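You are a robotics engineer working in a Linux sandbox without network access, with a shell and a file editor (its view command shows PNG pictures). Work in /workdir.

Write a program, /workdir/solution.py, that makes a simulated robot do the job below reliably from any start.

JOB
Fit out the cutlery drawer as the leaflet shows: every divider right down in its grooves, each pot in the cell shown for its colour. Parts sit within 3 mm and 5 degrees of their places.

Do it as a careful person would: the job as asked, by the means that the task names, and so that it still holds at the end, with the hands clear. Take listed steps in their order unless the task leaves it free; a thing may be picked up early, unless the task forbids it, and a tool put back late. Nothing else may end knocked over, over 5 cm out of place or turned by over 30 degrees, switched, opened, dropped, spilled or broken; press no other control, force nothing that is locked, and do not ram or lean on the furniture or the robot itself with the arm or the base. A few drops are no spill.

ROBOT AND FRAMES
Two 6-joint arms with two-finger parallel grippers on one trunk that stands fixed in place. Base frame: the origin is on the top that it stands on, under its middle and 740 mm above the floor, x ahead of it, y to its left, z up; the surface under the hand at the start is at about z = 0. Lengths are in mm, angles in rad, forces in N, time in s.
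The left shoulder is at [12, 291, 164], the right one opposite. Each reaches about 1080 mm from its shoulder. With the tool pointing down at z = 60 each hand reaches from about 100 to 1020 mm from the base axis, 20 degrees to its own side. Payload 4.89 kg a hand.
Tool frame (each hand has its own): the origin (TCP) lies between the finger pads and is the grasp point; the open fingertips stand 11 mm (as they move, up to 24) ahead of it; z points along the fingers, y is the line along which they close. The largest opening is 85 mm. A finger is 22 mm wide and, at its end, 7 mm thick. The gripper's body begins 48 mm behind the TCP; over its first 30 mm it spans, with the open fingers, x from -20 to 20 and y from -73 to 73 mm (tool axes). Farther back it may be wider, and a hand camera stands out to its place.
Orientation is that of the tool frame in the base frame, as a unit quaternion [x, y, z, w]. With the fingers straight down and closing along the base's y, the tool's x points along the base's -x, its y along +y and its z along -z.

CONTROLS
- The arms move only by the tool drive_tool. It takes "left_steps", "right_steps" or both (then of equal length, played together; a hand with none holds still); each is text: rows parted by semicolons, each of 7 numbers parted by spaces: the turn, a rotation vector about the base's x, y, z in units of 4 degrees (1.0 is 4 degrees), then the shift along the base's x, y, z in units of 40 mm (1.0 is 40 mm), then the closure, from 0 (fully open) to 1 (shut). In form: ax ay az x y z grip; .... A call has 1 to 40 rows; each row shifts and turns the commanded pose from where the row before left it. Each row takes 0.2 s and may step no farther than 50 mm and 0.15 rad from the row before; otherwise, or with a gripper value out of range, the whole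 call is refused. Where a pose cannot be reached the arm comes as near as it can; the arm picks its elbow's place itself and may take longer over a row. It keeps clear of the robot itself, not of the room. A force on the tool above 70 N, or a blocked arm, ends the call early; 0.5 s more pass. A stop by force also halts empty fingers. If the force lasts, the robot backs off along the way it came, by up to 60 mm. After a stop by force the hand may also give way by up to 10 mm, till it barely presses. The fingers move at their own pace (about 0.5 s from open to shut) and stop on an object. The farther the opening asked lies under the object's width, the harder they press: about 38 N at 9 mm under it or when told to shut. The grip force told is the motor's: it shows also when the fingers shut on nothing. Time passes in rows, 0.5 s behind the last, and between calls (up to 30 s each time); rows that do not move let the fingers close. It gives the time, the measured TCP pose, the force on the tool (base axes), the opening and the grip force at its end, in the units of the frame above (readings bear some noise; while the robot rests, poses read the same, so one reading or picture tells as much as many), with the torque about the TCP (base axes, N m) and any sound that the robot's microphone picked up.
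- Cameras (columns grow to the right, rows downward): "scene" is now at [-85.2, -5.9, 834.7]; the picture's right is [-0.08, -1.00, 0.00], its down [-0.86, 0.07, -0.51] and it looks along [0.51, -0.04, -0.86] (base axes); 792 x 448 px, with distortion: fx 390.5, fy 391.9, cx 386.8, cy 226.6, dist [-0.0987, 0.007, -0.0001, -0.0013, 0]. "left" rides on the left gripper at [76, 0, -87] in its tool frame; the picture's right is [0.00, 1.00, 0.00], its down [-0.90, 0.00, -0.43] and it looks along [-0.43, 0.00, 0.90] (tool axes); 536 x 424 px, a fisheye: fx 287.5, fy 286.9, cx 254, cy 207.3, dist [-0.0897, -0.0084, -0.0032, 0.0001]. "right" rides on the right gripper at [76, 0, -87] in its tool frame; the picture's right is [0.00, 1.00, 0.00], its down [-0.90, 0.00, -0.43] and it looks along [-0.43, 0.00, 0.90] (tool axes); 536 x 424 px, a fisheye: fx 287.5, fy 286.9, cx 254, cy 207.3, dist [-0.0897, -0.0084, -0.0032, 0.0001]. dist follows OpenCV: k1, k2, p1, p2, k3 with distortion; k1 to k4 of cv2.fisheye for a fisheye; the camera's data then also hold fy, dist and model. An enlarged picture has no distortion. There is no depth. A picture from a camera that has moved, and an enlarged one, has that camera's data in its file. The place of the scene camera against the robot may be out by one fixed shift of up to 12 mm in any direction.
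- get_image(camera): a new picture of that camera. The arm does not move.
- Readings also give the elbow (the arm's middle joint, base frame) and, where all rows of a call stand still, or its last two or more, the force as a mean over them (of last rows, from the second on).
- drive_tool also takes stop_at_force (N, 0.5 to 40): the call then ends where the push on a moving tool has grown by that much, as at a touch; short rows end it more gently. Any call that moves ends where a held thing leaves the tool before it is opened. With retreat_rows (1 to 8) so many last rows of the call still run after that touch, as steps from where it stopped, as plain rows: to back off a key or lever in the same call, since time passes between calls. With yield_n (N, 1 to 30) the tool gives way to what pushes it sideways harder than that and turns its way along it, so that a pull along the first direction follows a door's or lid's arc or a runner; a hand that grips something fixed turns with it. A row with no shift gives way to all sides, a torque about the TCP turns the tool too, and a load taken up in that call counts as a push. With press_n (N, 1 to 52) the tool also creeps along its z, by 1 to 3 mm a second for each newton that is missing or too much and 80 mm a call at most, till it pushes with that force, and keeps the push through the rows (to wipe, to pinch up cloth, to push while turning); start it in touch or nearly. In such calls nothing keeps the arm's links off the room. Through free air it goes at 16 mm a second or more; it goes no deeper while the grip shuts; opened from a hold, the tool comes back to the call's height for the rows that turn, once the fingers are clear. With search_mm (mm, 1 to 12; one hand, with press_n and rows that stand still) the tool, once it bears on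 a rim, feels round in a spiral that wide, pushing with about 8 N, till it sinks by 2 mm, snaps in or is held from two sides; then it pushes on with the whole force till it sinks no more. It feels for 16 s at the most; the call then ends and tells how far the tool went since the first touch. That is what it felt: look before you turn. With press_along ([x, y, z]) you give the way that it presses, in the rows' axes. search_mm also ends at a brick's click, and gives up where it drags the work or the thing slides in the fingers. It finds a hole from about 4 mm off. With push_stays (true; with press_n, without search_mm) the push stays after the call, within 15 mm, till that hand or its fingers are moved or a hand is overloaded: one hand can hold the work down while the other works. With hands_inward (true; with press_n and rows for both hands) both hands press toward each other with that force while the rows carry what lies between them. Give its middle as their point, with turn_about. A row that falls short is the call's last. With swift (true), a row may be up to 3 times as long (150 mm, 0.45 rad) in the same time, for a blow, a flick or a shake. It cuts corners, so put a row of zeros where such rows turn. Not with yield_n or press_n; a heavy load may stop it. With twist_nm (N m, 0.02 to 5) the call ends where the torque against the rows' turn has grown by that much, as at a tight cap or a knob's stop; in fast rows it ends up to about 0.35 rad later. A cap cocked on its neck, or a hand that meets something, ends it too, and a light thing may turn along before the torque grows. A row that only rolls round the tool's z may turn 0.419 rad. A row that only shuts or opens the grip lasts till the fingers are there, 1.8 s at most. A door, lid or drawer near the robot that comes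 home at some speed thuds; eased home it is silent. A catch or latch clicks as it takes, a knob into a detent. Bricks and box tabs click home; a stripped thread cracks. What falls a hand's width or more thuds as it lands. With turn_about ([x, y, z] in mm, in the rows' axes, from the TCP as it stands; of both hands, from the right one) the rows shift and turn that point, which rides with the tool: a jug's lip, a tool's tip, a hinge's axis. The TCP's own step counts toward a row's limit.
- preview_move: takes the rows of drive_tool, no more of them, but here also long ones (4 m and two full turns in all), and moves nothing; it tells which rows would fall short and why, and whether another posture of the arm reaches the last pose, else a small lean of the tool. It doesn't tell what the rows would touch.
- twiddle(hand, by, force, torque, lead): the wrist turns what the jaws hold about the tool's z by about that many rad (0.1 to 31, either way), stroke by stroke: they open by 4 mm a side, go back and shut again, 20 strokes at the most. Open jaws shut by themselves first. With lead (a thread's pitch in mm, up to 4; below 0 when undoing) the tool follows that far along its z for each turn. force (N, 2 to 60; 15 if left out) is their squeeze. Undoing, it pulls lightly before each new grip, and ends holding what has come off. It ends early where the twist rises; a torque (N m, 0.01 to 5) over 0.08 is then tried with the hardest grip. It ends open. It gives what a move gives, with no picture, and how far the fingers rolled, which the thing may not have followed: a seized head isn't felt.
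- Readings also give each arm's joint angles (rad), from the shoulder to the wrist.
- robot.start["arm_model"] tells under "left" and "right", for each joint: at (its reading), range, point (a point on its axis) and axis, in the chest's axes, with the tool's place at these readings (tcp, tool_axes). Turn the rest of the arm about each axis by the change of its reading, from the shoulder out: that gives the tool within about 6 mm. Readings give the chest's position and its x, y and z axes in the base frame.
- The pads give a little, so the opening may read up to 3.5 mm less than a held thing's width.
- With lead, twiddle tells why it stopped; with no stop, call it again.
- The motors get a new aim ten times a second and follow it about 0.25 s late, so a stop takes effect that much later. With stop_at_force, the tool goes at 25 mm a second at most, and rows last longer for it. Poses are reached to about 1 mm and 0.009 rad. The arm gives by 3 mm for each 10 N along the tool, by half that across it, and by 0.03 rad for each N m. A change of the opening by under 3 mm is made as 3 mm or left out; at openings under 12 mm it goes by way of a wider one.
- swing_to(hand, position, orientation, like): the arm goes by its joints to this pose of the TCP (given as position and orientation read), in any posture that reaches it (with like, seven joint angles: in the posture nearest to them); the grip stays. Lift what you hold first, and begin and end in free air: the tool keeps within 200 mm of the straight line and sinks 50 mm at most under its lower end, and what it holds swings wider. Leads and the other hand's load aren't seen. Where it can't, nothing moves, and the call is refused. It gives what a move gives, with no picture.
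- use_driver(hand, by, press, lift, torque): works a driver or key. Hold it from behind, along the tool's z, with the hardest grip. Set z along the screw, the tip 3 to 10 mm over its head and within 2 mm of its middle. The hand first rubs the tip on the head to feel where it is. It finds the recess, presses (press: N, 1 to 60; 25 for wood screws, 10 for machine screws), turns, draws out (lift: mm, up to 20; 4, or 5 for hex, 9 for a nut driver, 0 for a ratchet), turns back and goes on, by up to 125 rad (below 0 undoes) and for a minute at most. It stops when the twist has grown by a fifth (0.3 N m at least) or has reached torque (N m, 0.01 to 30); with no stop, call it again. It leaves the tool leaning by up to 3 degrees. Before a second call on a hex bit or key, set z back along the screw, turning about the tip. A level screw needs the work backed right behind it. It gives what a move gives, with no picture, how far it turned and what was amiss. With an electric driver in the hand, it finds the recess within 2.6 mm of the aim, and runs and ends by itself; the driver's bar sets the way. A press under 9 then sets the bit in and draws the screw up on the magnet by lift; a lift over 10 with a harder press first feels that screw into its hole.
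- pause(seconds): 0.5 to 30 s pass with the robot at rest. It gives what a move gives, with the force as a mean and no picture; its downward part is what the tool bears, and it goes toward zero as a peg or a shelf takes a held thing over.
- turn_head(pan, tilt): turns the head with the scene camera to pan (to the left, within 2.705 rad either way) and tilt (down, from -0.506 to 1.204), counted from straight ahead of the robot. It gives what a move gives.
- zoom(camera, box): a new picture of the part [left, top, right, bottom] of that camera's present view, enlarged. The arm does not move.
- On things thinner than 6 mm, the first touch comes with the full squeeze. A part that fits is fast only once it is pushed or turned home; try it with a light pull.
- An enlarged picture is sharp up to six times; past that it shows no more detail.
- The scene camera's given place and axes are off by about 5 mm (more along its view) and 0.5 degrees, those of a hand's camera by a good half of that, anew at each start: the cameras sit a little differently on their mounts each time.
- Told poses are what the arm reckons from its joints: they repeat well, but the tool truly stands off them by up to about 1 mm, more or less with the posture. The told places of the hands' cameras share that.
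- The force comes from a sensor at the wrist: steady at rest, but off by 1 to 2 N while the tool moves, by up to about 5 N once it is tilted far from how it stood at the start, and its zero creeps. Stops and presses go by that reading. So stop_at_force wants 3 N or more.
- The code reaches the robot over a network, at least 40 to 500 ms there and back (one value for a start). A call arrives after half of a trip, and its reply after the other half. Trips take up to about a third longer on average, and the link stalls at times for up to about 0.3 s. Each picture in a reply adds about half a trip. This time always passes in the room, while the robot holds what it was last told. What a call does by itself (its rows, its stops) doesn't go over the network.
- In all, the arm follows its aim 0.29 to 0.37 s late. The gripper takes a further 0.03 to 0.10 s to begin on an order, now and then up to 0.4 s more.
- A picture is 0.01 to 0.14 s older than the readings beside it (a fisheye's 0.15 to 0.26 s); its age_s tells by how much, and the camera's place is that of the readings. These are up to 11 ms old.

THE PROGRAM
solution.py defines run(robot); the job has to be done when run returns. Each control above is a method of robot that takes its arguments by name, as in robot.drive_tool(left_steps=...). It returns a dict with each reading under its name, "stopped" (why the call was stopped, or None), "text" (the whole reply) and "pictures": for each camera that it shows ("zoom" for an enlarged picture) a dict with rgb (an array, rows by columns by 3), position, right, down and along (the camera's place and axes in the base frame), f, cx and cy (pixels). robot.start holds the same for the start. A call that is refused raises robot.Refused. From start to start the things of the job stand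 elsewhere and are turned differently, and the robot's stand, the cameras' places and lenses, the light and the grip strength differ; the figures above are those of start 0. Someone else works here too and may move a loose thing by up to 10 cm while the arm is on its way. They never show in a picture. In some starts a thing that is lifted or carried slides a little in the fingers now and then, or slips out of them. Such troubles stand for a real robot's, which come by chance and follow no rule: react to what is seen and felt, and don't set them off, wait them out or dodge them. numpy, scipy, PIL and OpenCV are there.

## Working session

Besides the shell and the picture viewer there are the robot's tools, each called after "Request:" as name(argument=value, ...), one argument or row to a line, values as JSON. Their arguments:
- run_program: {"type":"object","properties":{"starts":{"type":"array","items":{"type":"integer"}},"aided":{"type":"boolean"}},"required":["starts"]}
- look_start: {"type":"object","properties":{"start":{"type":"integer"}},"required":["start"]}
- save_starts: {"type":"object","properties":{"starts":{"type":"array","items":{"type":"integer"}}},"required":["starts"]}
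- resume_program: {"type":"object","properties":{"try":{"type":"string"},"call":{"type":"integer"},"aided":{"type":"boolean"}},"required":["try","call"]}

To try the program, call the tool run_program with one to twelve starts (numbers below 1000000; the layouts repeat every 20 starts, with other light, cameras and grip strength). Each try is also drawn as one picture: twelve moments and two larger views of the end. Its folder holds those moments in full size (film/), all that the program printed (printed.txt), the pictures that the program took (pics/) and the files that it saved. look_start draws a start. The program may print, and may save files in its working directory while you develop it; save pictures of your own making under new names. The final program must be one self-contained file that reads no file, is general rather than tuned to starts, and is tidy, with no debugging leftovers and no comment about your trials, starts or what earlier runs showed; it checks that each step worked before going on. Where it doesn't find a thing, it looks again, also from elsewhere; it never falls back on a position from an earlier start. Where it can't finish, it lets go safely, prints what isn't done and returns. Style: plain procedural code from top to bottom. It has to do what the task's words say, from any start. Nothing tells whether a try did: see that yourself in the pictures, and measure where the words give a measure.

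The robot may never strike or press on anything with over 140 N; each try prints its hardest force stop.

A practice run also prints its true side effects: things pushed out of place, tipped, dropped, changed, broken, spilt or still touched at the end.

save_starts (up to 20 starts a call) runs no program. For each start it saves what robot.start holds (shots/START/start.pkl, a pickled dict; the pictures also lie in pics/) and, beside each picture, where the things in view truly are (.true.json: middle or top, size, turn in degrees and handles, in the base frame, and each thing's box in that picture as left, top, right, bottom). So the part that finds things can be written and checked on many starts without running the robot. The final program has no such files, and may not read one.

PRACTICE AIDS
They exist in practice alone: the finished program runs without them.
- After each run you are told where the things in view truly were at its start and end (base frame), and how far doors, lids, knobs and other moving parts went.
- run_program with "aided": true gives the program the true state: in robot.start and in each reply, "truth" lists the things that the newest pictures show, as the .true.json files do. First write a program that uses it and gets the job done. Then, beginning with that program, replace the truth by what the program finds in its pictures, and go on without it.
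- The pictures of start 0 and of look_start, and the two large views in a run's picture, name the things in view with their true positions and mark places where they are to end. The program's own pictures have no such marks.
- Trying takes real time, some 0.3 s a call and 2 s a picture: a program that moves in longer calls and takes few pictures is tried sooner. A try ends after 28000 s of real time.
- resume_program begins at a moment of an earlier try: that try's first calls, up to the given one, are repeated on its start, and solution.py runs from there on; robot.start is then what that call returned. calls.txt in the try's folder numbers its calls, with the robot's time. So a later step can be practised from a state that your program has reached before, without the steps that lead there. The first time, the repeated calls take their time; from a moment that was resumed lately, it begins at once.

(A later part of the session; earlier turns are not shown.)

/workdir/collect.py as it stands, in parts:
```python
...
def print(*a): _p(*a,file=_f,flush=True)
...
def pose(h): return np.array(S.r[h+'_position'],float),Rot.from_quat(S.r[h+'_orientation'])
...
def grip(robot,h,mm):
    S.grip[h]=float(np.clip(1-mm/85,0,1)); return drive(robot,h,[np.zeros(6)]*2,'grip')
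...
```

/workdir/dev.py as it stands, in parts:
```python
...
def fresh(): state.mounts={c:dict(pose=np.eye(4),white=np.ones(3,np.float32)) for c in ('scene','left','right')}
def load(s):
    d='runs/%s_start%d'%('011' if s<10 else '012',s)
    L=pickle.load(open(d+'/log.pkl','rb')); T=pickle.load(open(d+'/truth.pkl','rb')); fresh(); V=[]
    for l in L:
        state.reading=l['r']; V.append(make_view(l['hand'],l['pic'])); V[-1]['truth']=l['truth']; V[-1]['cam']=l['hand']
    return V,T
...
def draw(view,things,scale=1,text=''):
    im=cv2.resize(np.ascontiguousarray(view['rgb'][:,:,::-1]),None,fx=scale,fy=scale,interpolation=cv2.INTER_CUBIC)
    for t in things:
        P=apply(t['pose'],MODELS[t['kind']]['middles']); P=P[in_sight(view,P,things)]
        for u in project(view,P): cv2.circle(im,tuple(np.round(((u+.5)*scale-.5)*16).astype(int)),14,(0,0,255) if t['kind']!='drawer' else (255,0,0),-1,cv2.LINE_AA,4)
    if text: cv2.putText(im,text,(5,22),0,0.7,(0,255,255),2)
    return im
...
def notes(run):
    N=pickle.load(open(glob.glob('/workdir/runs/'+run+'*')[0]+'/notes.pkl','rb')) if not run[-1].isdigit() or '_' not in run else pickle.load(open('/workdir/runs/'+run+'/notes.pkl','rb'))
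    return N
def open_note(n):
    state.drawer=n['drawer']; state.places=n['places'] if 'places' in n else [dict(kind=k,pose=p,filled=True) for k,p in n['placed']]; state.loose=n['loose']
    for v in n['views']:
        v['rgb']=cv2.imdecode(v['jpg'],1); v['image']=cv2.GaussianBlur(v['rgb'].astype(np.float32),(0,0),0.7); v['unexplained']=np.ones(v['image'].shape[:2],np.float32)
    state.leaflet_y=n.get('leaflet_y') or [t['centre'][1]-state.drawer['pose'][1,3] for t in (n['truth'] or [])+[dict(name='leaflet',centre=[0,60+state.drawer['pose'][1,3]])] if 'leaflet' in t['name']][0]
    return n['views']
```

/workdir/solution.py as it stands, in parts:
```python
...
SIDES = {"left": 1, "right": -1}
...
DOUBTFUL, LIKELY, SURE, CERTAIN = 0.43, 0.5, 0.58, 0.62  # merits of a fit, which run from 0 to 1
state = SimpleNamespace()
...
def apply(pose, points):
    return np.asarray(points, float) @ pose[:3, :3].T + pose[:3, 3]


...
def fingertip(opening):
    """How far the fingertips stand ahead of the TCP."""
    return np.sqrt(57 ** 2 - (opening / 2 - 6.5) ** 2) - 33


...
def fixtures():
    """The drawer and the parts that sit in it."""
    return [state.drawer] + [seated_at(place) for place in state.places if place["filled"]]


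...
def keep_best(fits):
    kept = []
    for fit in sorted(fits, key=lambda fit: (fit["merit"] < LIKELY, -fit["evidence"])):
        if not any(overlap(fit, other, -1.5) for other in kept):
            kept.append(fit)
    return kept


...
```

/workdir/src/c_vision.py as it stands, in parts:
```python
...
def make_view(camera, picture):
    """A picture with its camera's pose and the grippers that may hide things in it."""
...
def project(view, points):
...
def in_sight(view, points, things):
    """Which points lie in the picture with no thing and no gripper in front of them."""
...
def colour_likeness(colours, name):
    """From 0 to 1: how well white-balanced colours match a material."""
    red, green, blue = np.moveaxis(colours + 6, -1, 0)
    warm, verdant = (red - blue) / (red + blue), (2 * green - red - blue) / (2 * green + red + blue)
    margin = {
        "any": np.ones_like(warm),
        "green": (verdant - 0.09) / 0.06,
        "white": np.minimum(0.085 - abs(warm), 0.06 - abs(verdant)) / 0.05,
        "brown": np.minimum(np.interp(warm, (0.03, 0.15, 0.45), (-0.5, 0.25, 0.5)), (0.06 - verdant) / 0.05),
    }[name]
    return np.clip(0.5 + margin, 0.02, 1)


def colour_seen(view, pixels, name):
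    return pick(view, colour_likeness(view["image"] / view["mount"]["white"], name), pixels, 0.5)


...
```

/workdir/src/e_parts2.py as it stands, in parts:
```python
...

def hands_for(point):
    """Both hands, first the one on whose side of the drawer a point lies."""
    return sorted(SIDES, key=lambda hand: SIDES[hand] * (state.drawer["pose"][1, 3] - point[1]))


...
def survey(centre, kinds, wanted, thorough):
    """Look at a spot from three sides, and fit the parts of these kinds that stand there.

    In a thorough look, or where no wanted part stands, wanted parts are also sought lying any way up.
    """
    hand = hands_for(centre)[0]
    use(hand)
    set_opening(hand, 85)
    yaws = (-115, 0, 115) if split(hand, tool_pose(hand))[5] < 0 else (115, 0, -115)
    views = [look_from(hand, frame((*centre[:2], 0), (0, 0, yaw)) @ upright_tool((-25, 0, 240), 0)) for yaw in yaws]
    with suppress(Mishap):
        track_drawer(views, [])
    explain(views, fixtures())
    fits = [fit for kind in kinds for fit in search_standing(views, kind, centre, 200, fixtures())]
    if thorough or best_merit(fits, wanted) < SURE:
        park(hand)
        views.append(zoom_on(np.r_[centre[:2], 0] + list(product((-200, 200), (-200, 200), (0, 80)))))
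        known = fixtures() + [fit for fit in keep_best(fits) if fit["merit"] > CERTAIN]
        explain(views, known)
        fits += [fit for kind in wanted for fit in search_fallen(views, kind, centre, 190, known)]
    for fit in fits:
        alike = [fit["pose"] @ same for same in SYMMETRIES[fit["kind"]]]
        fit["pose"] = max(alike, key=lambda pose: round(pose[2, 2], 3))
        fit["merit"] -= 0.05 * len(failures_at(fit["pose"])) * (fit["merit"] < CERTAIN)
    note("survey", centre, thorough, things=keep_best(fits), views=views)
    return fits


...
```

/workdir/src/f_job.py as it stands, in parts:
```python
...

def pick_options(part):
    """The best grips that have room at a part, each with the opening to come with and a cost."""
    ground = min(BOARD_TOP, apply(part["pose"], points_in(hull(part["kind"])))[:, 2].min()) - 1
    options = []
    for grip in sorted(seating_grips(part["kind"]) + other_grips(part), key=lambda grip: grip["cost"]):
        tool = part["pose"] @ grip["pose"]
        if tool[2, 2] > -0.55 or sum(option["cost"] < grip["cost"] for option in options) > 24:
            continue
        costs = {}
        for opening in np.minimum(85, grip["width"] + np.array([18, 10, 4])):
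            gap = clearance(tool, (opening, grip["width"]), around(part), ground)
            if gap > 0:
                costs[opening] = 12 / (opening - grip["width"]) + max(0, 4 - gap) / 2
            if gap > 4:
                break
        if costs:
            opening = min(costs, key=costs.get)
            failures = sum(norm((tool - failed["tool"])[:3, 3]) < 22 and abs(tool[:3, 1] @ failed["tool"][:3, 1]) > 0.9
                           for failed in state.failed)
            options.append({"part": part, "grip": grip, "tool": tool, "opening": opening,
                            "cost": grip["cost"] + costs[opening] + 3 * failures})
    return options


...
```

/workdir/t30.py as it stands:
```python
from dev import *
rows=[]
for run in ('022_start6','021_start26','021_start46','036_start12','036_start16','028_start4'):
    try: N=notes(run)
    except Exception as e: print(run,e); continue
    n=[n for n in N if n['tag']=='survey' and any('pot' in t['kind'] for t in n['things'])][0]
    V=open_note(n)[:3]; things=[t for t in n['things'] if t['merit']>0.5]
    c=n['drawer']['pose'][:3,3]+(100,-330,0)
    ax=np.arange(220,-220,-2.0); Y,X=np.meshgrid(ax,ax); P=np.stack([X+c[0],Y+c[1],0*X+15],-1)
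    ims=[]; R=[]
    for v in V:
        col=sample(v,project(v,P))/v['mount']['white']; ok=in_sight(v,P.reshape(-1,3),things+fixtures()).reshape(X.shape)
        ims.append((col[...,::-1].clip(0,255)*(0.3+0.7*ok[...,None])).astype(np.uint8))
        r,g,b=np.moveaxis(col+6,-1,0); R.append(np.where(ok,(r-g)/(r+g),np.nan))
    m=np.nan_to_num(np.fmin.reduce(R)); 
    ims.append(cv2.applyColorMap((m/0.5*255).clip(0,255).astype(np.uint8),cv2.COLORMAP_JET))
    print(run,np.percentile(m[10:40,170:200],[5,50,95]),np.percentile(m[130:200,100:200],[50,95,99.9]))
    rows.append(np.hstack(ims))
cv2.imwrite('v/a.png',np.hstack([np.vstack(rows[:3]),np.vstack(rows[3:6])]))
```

View /workdir/v/a.png

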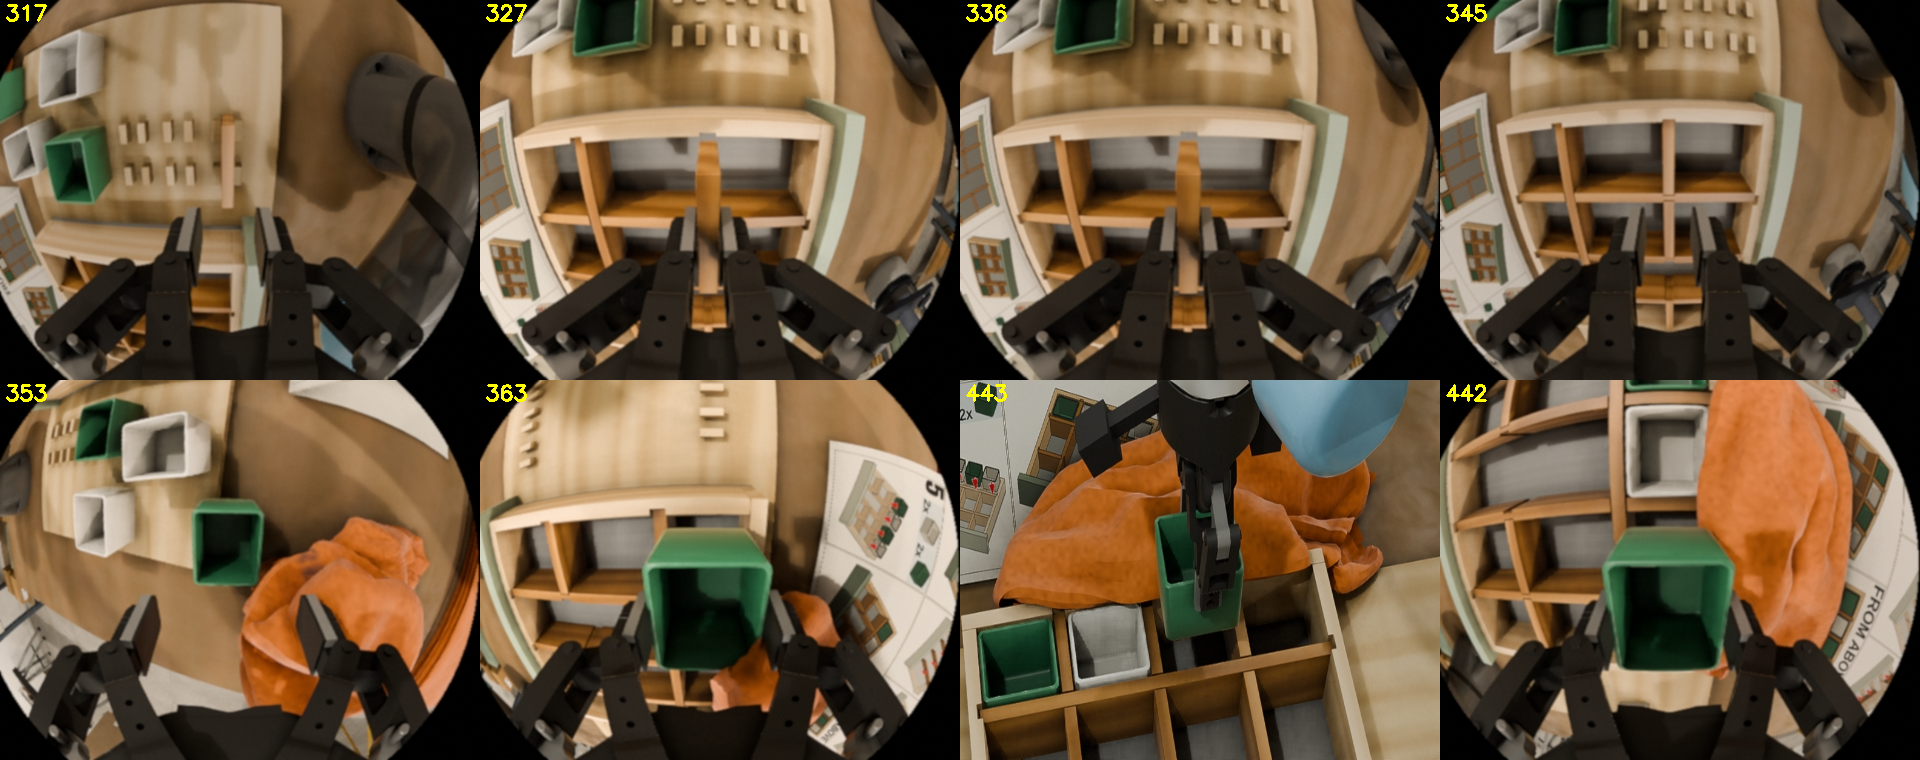

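```bash
cd /workdir && python - <<'EOF'
s=open('t30.py').read()
s=s.replace("""    try: N=notes(run)
    except Exception as e: print(run,e); continue
    n=[n for n in N if n['tag']=='survey' and any('pot' in t['kind'] for t in n['things'])][0]
""","""    try: n=[n for n in notes(run) if n['tag']=='survey' and any('pot' in t['kind'] for t in n['things'])][0]
    except Exception as e: print(run,e); continue
""").replace("'021_start26','021_start46','036_start12','036_start16','028_start4'","'021_start46','028_start6','036_start12','036_start16','028_start4','036_start15','036_start17','036_start14'")
open('t30.py','w').write(s)
EOF
export OMP_NUM_THREADS=1; python t30.py
```

```text
022_start6 [0.21 0.26 0.32] [0.09 0.1  0.11]
021_start46 [0.29 0.33 0.38] [0.12 0.13 0.14]
028_start6 [0.21 0.26 0.32] [0.09 0.1  0.11]
036_start12 [0.18 0.23 0.28] [0.07 0.08 0.11]
036_start16 [0.29 0.33 0.4 ] [0.09 0.13 0.14]
028_start4 [Errno 2] No such file or directory: '/workdir/runs/028_start4/notes.pkl'
036_start15 [0.2  0.24 0.32] [0.04 0.1  0.12]
036_start17 [0.17 0.22 0.3 ] [0.04 0.09 0.11]
036_start14 [0.22 0.26 0.32] [0.09 0.12 0.14]
```

View /workdir/v/a.png

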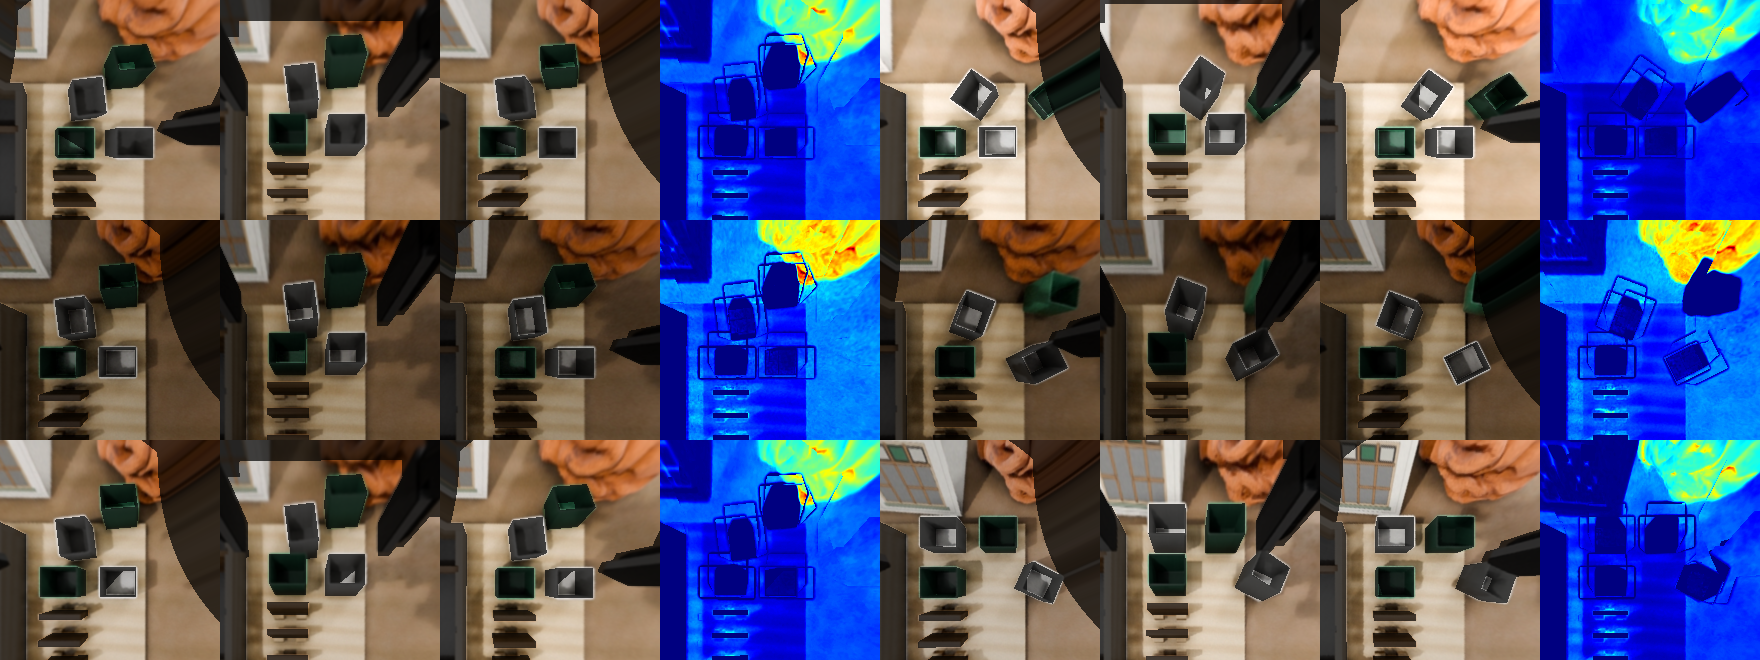

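```bash
cd /workdir && mkdir -p bak6 && cp src/* bak6/ && cp solution.py bak6/solution_final.py && python - <<'EOF'
def sub(f,*pairs):
    s=open('src/'+f).read()
    for a,b in pairs:
        assert s.count(a)==1,(f,a,s.count(a))
        s=s.replace(a,b)
    open('src/'+f,'w').write(s)
sub('c_vision.py',('''        "green": (verdant - 0.09) / 0.06,
''','''        "green": (verdant - 0.09) / 0.06,
        "orange": ((red - green) / (red + green) - 0.17) / 0.06,
'''))
sub('e_parts2.py',('''def hands_for(point):''','''def cloth_near(views, centre, things):
    """The points of a 4 mm grid on the top where cloth lies: they show orange in each view that sees them."""
    points = np.r_[centre[:2], 0] + list(product(range(-280, 281, 4), range(-280, 281, 4), [15]))
    seen = np.array([in_sight(view, points, things) for view in views])
    orange = np.array([colour_seen(view, project(view, points), "orange") > 0.5 for view in views])
    return points[seen.any(0) & (orange | ~seen).all(0)]


def hands_for(point):'''),
('''    for fit in fits:
        alike =''','''    cloth = cloth_near(views[:3], centre, fixtures() + [fit for fit in keep_best(fits) if fit["merit"] > DOUBTFUL])
    for fit in fits:
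        alike ='''),
('''round(pose[2, 2], 3))
''','''round(pose[2, 2], 3))
        fit["cloth"] = cloth
'''))
sub('f_job.py',('''def pick_options(part):''','''def cloth_share(part, tool, opening):
    """The share of the ground round the fingertips that cloth covers, which they might pinch with the part."""
    tips = apply(tool, [(0, side * opening / 2, fingertip(opening)) for side in (-1, 1)])
    gaps = norm((part["cloth"] - tips[:, None])[..., :2], axis=2)
    return np.exp(-(gaps / 20) ** 2).sum() * (4 / 20) ** 2 / np.pi


def pick_options(part):'''),
('''            if gap > 0:
                costs[opening] = 12 / (opening - grip["width"]) + max(0, 4 - gap) / 2
''','''            if gap > 0:
                costs[opening] = (12 / (opening - grip["width"]) + max(0, 4 - gap) / 2
                                  + 15 * cloth_share(part, tool, opening))
'''))
EOF
cat > t31.py <<'EOF'
from dev import *
import json
from PIL import Image
ims=[]
for run in ('022_start6','021_start46','036_start16','036_start12','036_start15','036_start17','036_start14','022_start2','022_start7'):
    N=notes(run)
    for n in [n for n in N if n['tag']=='survey'][:1]+[n for n in N if n['tag']=='survey' and any('pot' in t['kind'] for t in n['things'])][:1]:
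        V=open_note(n)[:3]; things=[t for t in n['things'] if t['merit']>0.43]; state.failed=[]
        centre=np.mean([v['told'][:3,3] for v in V],0)
        cloth=cloth_near(V,centre,fixtures()+things)
        state.loose=[t for t in things if t['merit']>0.5]; out=[]
        for t in state.loose:
            t['cloth']=cloth
            O=sorted(pick_options(t),key=lambda o:o['cost'])
            if not O: continue
            o=O[0]; out.append('%s %.2f'%(t['kind'][0],cloth_share(t,o['tool'],o['opening'])))
            t['cloth']=cloth[:0]; old=min(pick_options(t),key=lambda o:o['cost']); t['cloth']=cloth
            if cloth_share(t,old['tool'],old['opening'])>0.04:
                print('   ',t['kind'],t['pose'][:3,3].round(),[(round(q['cost'],1),q['grip']['width'],q['opening'],round(cloth_share(t,q['tool'],q['opening']),2),(q['tool']-t['pose'])[:3,3].round().tolist()) for q in (old,O[0])])
                if run[-1]=='6' and 'green' in t['kind'] and '16' not in run:
                    p=json.load(open('runs/041_start126/pics/353_right.json')); p['rgb']=np.array(Image.open('runs/041_start126/pics/353_right.png').convert('RGB'))
                    fresh(); state.reading={h+k:v for h in SIDES for k,v in (('_position',[0,0,900]),('_orientation',[0,1,0,0]),('_width',85))}
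                    v=make_view('right',p); im=draw(v,[t],4)
                    for q,c in ((old,(255,0,255)),(o,(255,255,0))):
                        for s in (-1,1):
                            h=q['opening']/2; P=apply(q['tool'],[(x,s*y,fingertip(q['opening'])) for x,y in ((-11,q['grip']['width']/2),(11,q['grip']['width']/2),(11,h+7),(-11,h+7))])
                            cv2.polylines(im,[np.round(project(v,P)*4+1.5).astype(np.int32)],True,c,2)
                    ims.append(im[400:1150,700:1500])
        print(run,out)
cv2.imwrite('v/a.png',np.hstack(ims))
EOF
export OMP_NUM_THREADS=1; python t31.py 2>&1 | sed 's/np.float64//g'
```

```text
    lengthwise divider [370. 151.  37.] [((0.7), 10, np.int64(28), (0.05), [0.0, -0.0, 19.0]), ((1.4), 10, np.int64(28), (0.05), [0.0, -0.0, 19.0])]
    lengthwise divider [370. 106.  37.] [((0.7), 10, np.int64(28), (0.24), [0.0, 0.0, 19.0]), ((4.2), 10, np.int64(28), (0.24), [0.0, 0.0, 19.0])]
    lengthwise divider [370. 196.  37.] [((0.7), 10, np.int64(28), (0.15), [0.0, 0.0, 19.0]), ((2.9), 10, np.int64(28), (0.15), [0.0, 0.0, 19.0])]
    cross divider [370. 241.  37.] [((2.2), 10, np.int64(28), (0.14), [30.0, -0.0, 19.0]), ((2.7), 10, np.int64(28), (0.04), [-30.0, -0.0, 19.0])]
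022_start6 ['l 0.05', 'l 0.24', 'l 0.15', 'c 0.04']
    short divider [ 305. -363.   37.] [((0.7), 10, np.int64(28), (0.07), [0.0, -0.0, 19.0]), ((1.7), 10, np.int64(28), (0.07), [0.0, -0.0, 19.0])]
022_start6 ['s 0.07', 's 0.01', 's 0.00', 'w 0.00', 'g 0.02', 'w 0.00', 'g 0.00']
    lengthwise divider [369. 105.  37.] [((0.7), 10, np.int64(28), (0.4), [0.0, 0.0, 19.0]), ((6.0), 10, np.int64(28), (0.31), [-15.0, 0.0, 19.0])]
    lengthwise divider [369. 150.  37.] [((0.7), 10, np.int64(28), (0.15), [0.0, -0.0, 19.0]), ((3.0), 10, np.int64(28), (0.15), [0.0, -0.0, 19.0])]
    cross divider [370. 240.  37.] [((2.2), 10, np.int64(28), (0.19), [30.0, -0.0, 19.0]), ((4.1), 10, np.int64(28), (0.13), [-30.0, -0.0, 19.0])]
021_start46 ['l 0.31', 'l 0.03', 'l 0.15', 'c 0.13']
    short divider [ 304. -366.   37.] [((0.7), 10, np.int64(28), (0.12), [0.0, 0.0, 19.0]), ((2.5), 10, np.int64(28), (0.12), [0.0, 0.0, 19.0])]
    short divider [ 259. -366.   37.] [((0.7), 10, np.int64(28), (0.06), [0.0, 0.0, 19.0]), ((1.6), 10, np.int64(28), (0.06), [0.0, 0.0, 19.0])]
021_start46 ['s 0.12', 'w 0.00', 's 0.01', 'w 0.00', 's 0.06', 'g 0.00', 'g 0.03']
    lengthwise divider [369. 245.  37.] [((0.7), 10, np.int64(28), (0.13), [0.0, 0.0, 19.0]), ((2.6), 10, np.int64(28), (0.13), [0.0, 0.0, 19.0])]
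    lengthwise divider [369. 155.  37.] [((0.7), 10, np.int64(28), (0.31), [0.0, 0.0, 19.0]), ((4.4), 10, np.int64(28), (0.2), [-15.0, 0.0, 19.0])]
    lengthwise divider [369. 200.  37.] [((0.7), 10, np.int64(28), (0.15), [0.0, -0.0, 19.0]), ((2.9), 10, np.int64(28), (0.15), [0.0, -0.0, 19.0])]
    cross divider [370. 290.  37.] [((2.2), 10, np.int64(28), (0.18), [-30.0, -0.0, 19.0]), ((4.8), 10, np.int64(28), (0.18), [-30.0, -0.0, 19.0])]
036_start16 ['l 0.13', 'l 0.20', 'l 0.15', 'c 0.18']
    short divider [ 305. -315.   37.] [((0.7), 10, np.int64(28), (0.12), [0.0, 0.0, 19.0]), ((2.4), 10, np.int64(28), (0.08), [0.0, -10.0, 19.0])]
    short divider [ 260. -315.   37.] [((0.7), 10, np.int64(28), (0.06), [0.0, 0.0, 19.0]), ((1.5), 10, np.int64(28), (0.06), [0.0, 0.0, 19.0])]
036_start16 ['w 0.00', 'w 0.00', 'g 0.01', 's 0.08', 's 0.03', 's 0.06']
    lengthwise divider [371. 255.  37.] [((0.7), 10, np.int64(28), (0.11), [-0.0, 0.0, 19.0]), ((2.3), 10, np.int64(28), (0.11), [-0.0, 0.0, 19.0])]
    lengthwise divider [371. 300.  37.] [((0.7), 10, np.int64(28), (0.07), [-0.0, -0.0, 19.0]), ((1.7), 10, np.int64(28), (0.07), [-0.0, -0.0, 19.0])]
036_start12 ['l 0.11', 'l 0.01', 'l 0.07', 'c 0.02']
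036_start12 ['g 0.00', 'w 0.00', 'w 0.00', 's 0.00', 'g 0.00', 's 0.00', 's 0.00']
    lengthwise divider [320. 155.  37.] [((0.7), 10, np.int64(28), (0.21), [0.0, 0.0, 19.0]), ((3.8), 10, np.int64(28), (0.21), [0.0, 0.0, 19.0])]
    cross divider [321. 290.  36.] [((2.2), 10, np.int64(28), (0.14), [-30.0, -0.0, 19.0]), ((4.2), 10, np.int64(28), (0.13), [30.0, -0.0, 19.0])]
036_start15 ['l 0.21', 'l 0.03', 'l 0.03', 'c 0.13']
    short divider [ 255. -315.   37.] [((0.7), 10, np.int64(28), (0.06), [0.0, 0.0, 19.0]), ((1.6), 10, np.int64(28), (0.06), [0.0, 0.0, 19.0])]
036_start15 ['g 0.00', 'w 0.00', 'g 0.00', 'w 0.00', 's 0.06', 's 0.01', 's 0.02']
    lengthwise divider [371. 255.  37.] [((0.7), 10, np.int64(28), (0.1), [-0.0, 0.0, 19.0]), ((2.2), 10, np.int64(28), (0.1), [-0.0, 0.0, 19.0])]
    lengthwise divider [371. 346.  37.] [((0.7), 10, np.int64(28), (0.06), [0.0, -0.0, 19.0]), ((1.6), 10, np.int64(28), (0.06), [0.0, -0.0, 19.0])]
    lengthwise divider [371. 300.  36.] [((0.7), 10, np.int64(28), (0.09), [-0.0, -0.0, 19.0]), ((2.0), 10, np.int64(28), (0.09), [-0.0, -0.0, 19.0])]
036_start17 ['l 0.10', 'l 0.06', 'l 0.09', 'c 0.01']
    short divider [ 305. -214.   37.] [((0.7), 10, np.int64(28), (0.06), [0.0, -0.0, 19.0]), ((1.6), 10, np.int64(28), (0.06), [0.0, -0.0, 19.0])]
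036_start17 ['g 0.00', 'w 0.00', 'w 0.00', 's 0.06', 's 0.02', 's 0.00']
    lengthwise divider [320. 250.  37.] [((0.7), 10, np.int64(28), (0.23), [0.0, -0.0, 19.0]), ((4.1), 10, np.int64(28), (0.23), [0.0, -0.0, 19.0])]
    lengthwise divider [319. 205.  37.] [((0.7), 10, np.int64(28), (0.26), [0.0, 0.0, 19.0]), ((4.6), 10, np.int64(28), (0.26), [0.0, 0.0, 19.0])]
    lengthwise divider [320. 296.  37.] [((0.7), 10, np.int64(28), (0.39), [0.0, 0.0, 19.0]), ((5.1), 10, np.int64(28), (0.18), [35.0, -0.0, 19.0])]
    cross divider [321. 340.  37.] [((2.2), 10, np.int64(28), (0.46), [-30.0, 0.0, 19.0]), ((5.0), 10, np.int64(28), (0.19), [30.0, -0.0, 19.0])]
036_start14 ['l 0.23', 'l 0.26', 'l 0.18', 'c 0.19']
    short divider [ 255. -264.   37.] [((0.7), 10, np.int64(28), (0.09), [0.0, 0.0, 19.0]), ((2.0), 10, np.int64(28), (0.09), [0.0, 0.0, 19.0])]
036_start14 ['g 0.00', 'w 0.00', 'g 0.00', 'w 0.00', 's 0.09', 's 0.03', 's 0.01']
    lengthwise divider [371. 350.  37.] [((0.7), 10, np.int64(28), (0.15), [-0.0, -0.0, 19.0]), ((2.9), 10, np.int64(28), (0.15), [-0.0, -0.0, 19.0])]
    lengthwise divider [371. 305.  37.] [((0.7), 10, np.int64(28), (0.28), [-0.0, -0.0, 19.0]), ((4.2), 10, np.int64(28), (0.12), [35.0, 0.0, 19.0])]
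022_start2 ['l 0.15', 'l 0.12', 'l 0.01', 'c 0.00']
022_start2 ['s 0.00', 's 0.00', 'w 0.00', 's 0.00', 'g 0.00', 'g 0.00', 'w 0.00']
    lengthwise divider [320. 250.  37.] [((0.7), 10, np.int64(28), (0.16), [0.0, -0.0, 19.0]), ((3.0), 10, np.int64(28), (0.16), [0.0, -0.0, 19.0])]
    lengthwise divider [320. 204.  37.] [((0.7), 10, np.int64(28), (0.21), [0.0, 0.0, 19.0]), ((3.8), 10, np.int64(28), (0.21), [0.0, 0.0, 19.0])]
    cross divider [320. 340.  37.] [((2.2), 10, np.int64(28), (0.17), [30.0, -0.0, 19.0]), ((4.7), 10, np.int64(28), (0.17), [30.0, -0.0, 19.0])]
    lengthwise divider [320. 295.  37.] [((0.7), 10, np.int64(28), (0.25), [0.0, 0.0, 19.0]), ((4.3), 10, np.int64(28), (0.19), [15.0, 0.0, 19.0])]
022_start7 ['l 0.16', 'l 0.21', 'c 0.17', 'l 0.19']
    short divider [ 256. -266.   37.] [((0.7), 10, np.int64(28), (0.12), [0.0, 0.0, 19.0]), ((2.4), 10, np.int64(28), (0.08), [0.0, -10.0, 19.0])]
    short divider [ 301. -266.   37.] [((0.7), 10, np.int64(28), (0.09), [0.0, -0.0, 19.0]), ((2.0), 10, np.int64(28), (0.09), [0.0, -0.0, 19.0])]
    short divider [ 211. -266.   37.] [((0.7), 10, np.int64(28), (0.07), [0.0, 0.0, 19.0]), ((1.8), 10, np.int64(28), (0.07), [0.0, 0.0, 19.0])]
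    green pot [ 483. -440.   33.] [((0.7), 54, np.int64(72), (0.05), [1.0, -6.0, 26.0]), ((1.4), 54, np.int64(72), (0.02), [-3.0, -15.0, 24.0])]
022_start7 ['s 0.08', 's 0.09', 'g 0.03', 's 0.07', 'w 0.00', 'g 0.02', 'w 0.00']
Traceback (most recent call last):
  File "/workdir/t31.py", line 30, in <module>
    cv2.imwrite('v/a.png',np.hstack(ims))
                          ~~~~~~~~~^^^^^
ValueError: need at least one array to concatenate
```

View /workdir/v/a.png

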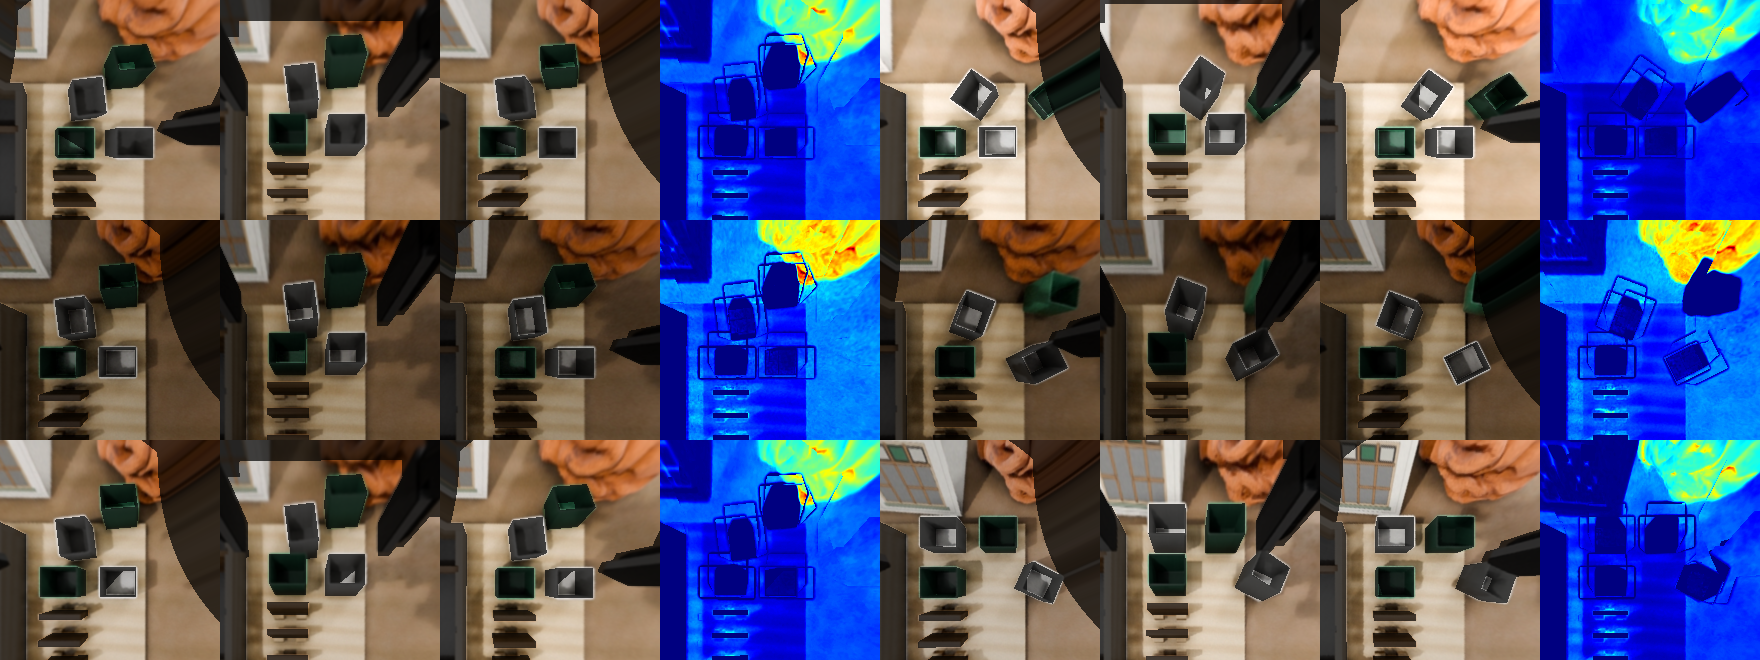

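```bash
cd /workdir && ls && cmp solution.py bak6/solution_final.py && echo same && wc -l src/*.py && diff -r src bak6 | head -120
```

```text
bak1
bak2
bak3
bak4
bak5
bak6
base.py
build.sh
cal.pkl
collect.py
dev.py
fallen.pkl
final.sh
fit0.py
fits.pkl
groups.pkl
ims19.pkl
ims9.pkl
leaf.pkl
lib0.py
o1.txt
o2.txt
outlines_old.py
pics
res.sh
runs
sheet.py
shots
show.py
solution.py
src
start0
summ.py
survey_aided.py
t1.py
t10.py
t11.py
t12.py
t13.py
t14.py
t15.py
t16.py
t17.py
t18.py
t19.py
t2.py
t20.py
t21.py
t22.py
t23.py
t24.py
t25.py
t26.py
t27.py
t28.py
t29.py
t3.py
t30.py
t31.py
t4.py
t5.py
t6.py
t7.py
t8.py
t9.py
v
wrap.py
x_all.py
x_drop1.py
x_drop2.py
x_res.py
x_t.py
same
  196 src/a_geometry.py
  136 src/b_motion.py
  303 src/c_vision.py
  141 src/d_find.py
   68 src/e_parts.py
  180 src/e_parts2.py
  542 src/f_job.py
 1566 total
diff -r src/c_vision.py bak6/c_vision.py
253d252
<         "orange": ((red - green) / (red + green) - 0.17) / 0.06,
diff -r src/e_parts2.py bak6/e_parts2.py
103,110d102
< def cloth_near(views, centre, things):
<     """The points of a 4 mm grid on the top where cloth lies: they show orange in each view that sees them."""
<     points = np.r_[centre[:2], 0] + list(product(range(-280, 281, 4), range(-280, 281, 4), [15]))
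<     seen = np.array([in_sight(view, points, things) for view in views])
<     orange = np.array([colour_seen(view, project(view, points), "orange") > 0.5 for view in views])
<     return points[seen.any(0) & (orange | ~seen).all(0)]
< 
< 
149d140
<     cloth = cloth_near(views[:3], centre, fixtures() + [fit for fit in keep_best(fits) if fit["merit"] > DOUBTFUL])
153d143
<         fit["cloth"] = cloth
diff -r src/f_job.py bak6/f_job.py
61,67d60
< def cloth_share(part, tool, opening):
<     """The share of the ground round the fingertips that cloth covers, which they might pinch with the part."""
<     tips = apply(tool, [(0, side * opening / 2, fingertip(opening)) for side in (-1, 1)])
<     gaps = norm((part["cloth"] - tips[:, None])[..., :2], axis=2)
<     return np.exp(-(gaps / 20) ** 2).sum() * (4 / 20) ** 2 / np.pi
< 
< 
80,81c73
<                 costs[opening] = (12 / (opening - grip["width"]) + max(0, 4 - gap) / 2
<                                   + 15 * cloth_share(part, tool, opening))
---
>                 costs[opening] = 12 / (opening - grip["width"]) + max(0, 4 - gap) / 2
Only in bak6: solution_final.py
```

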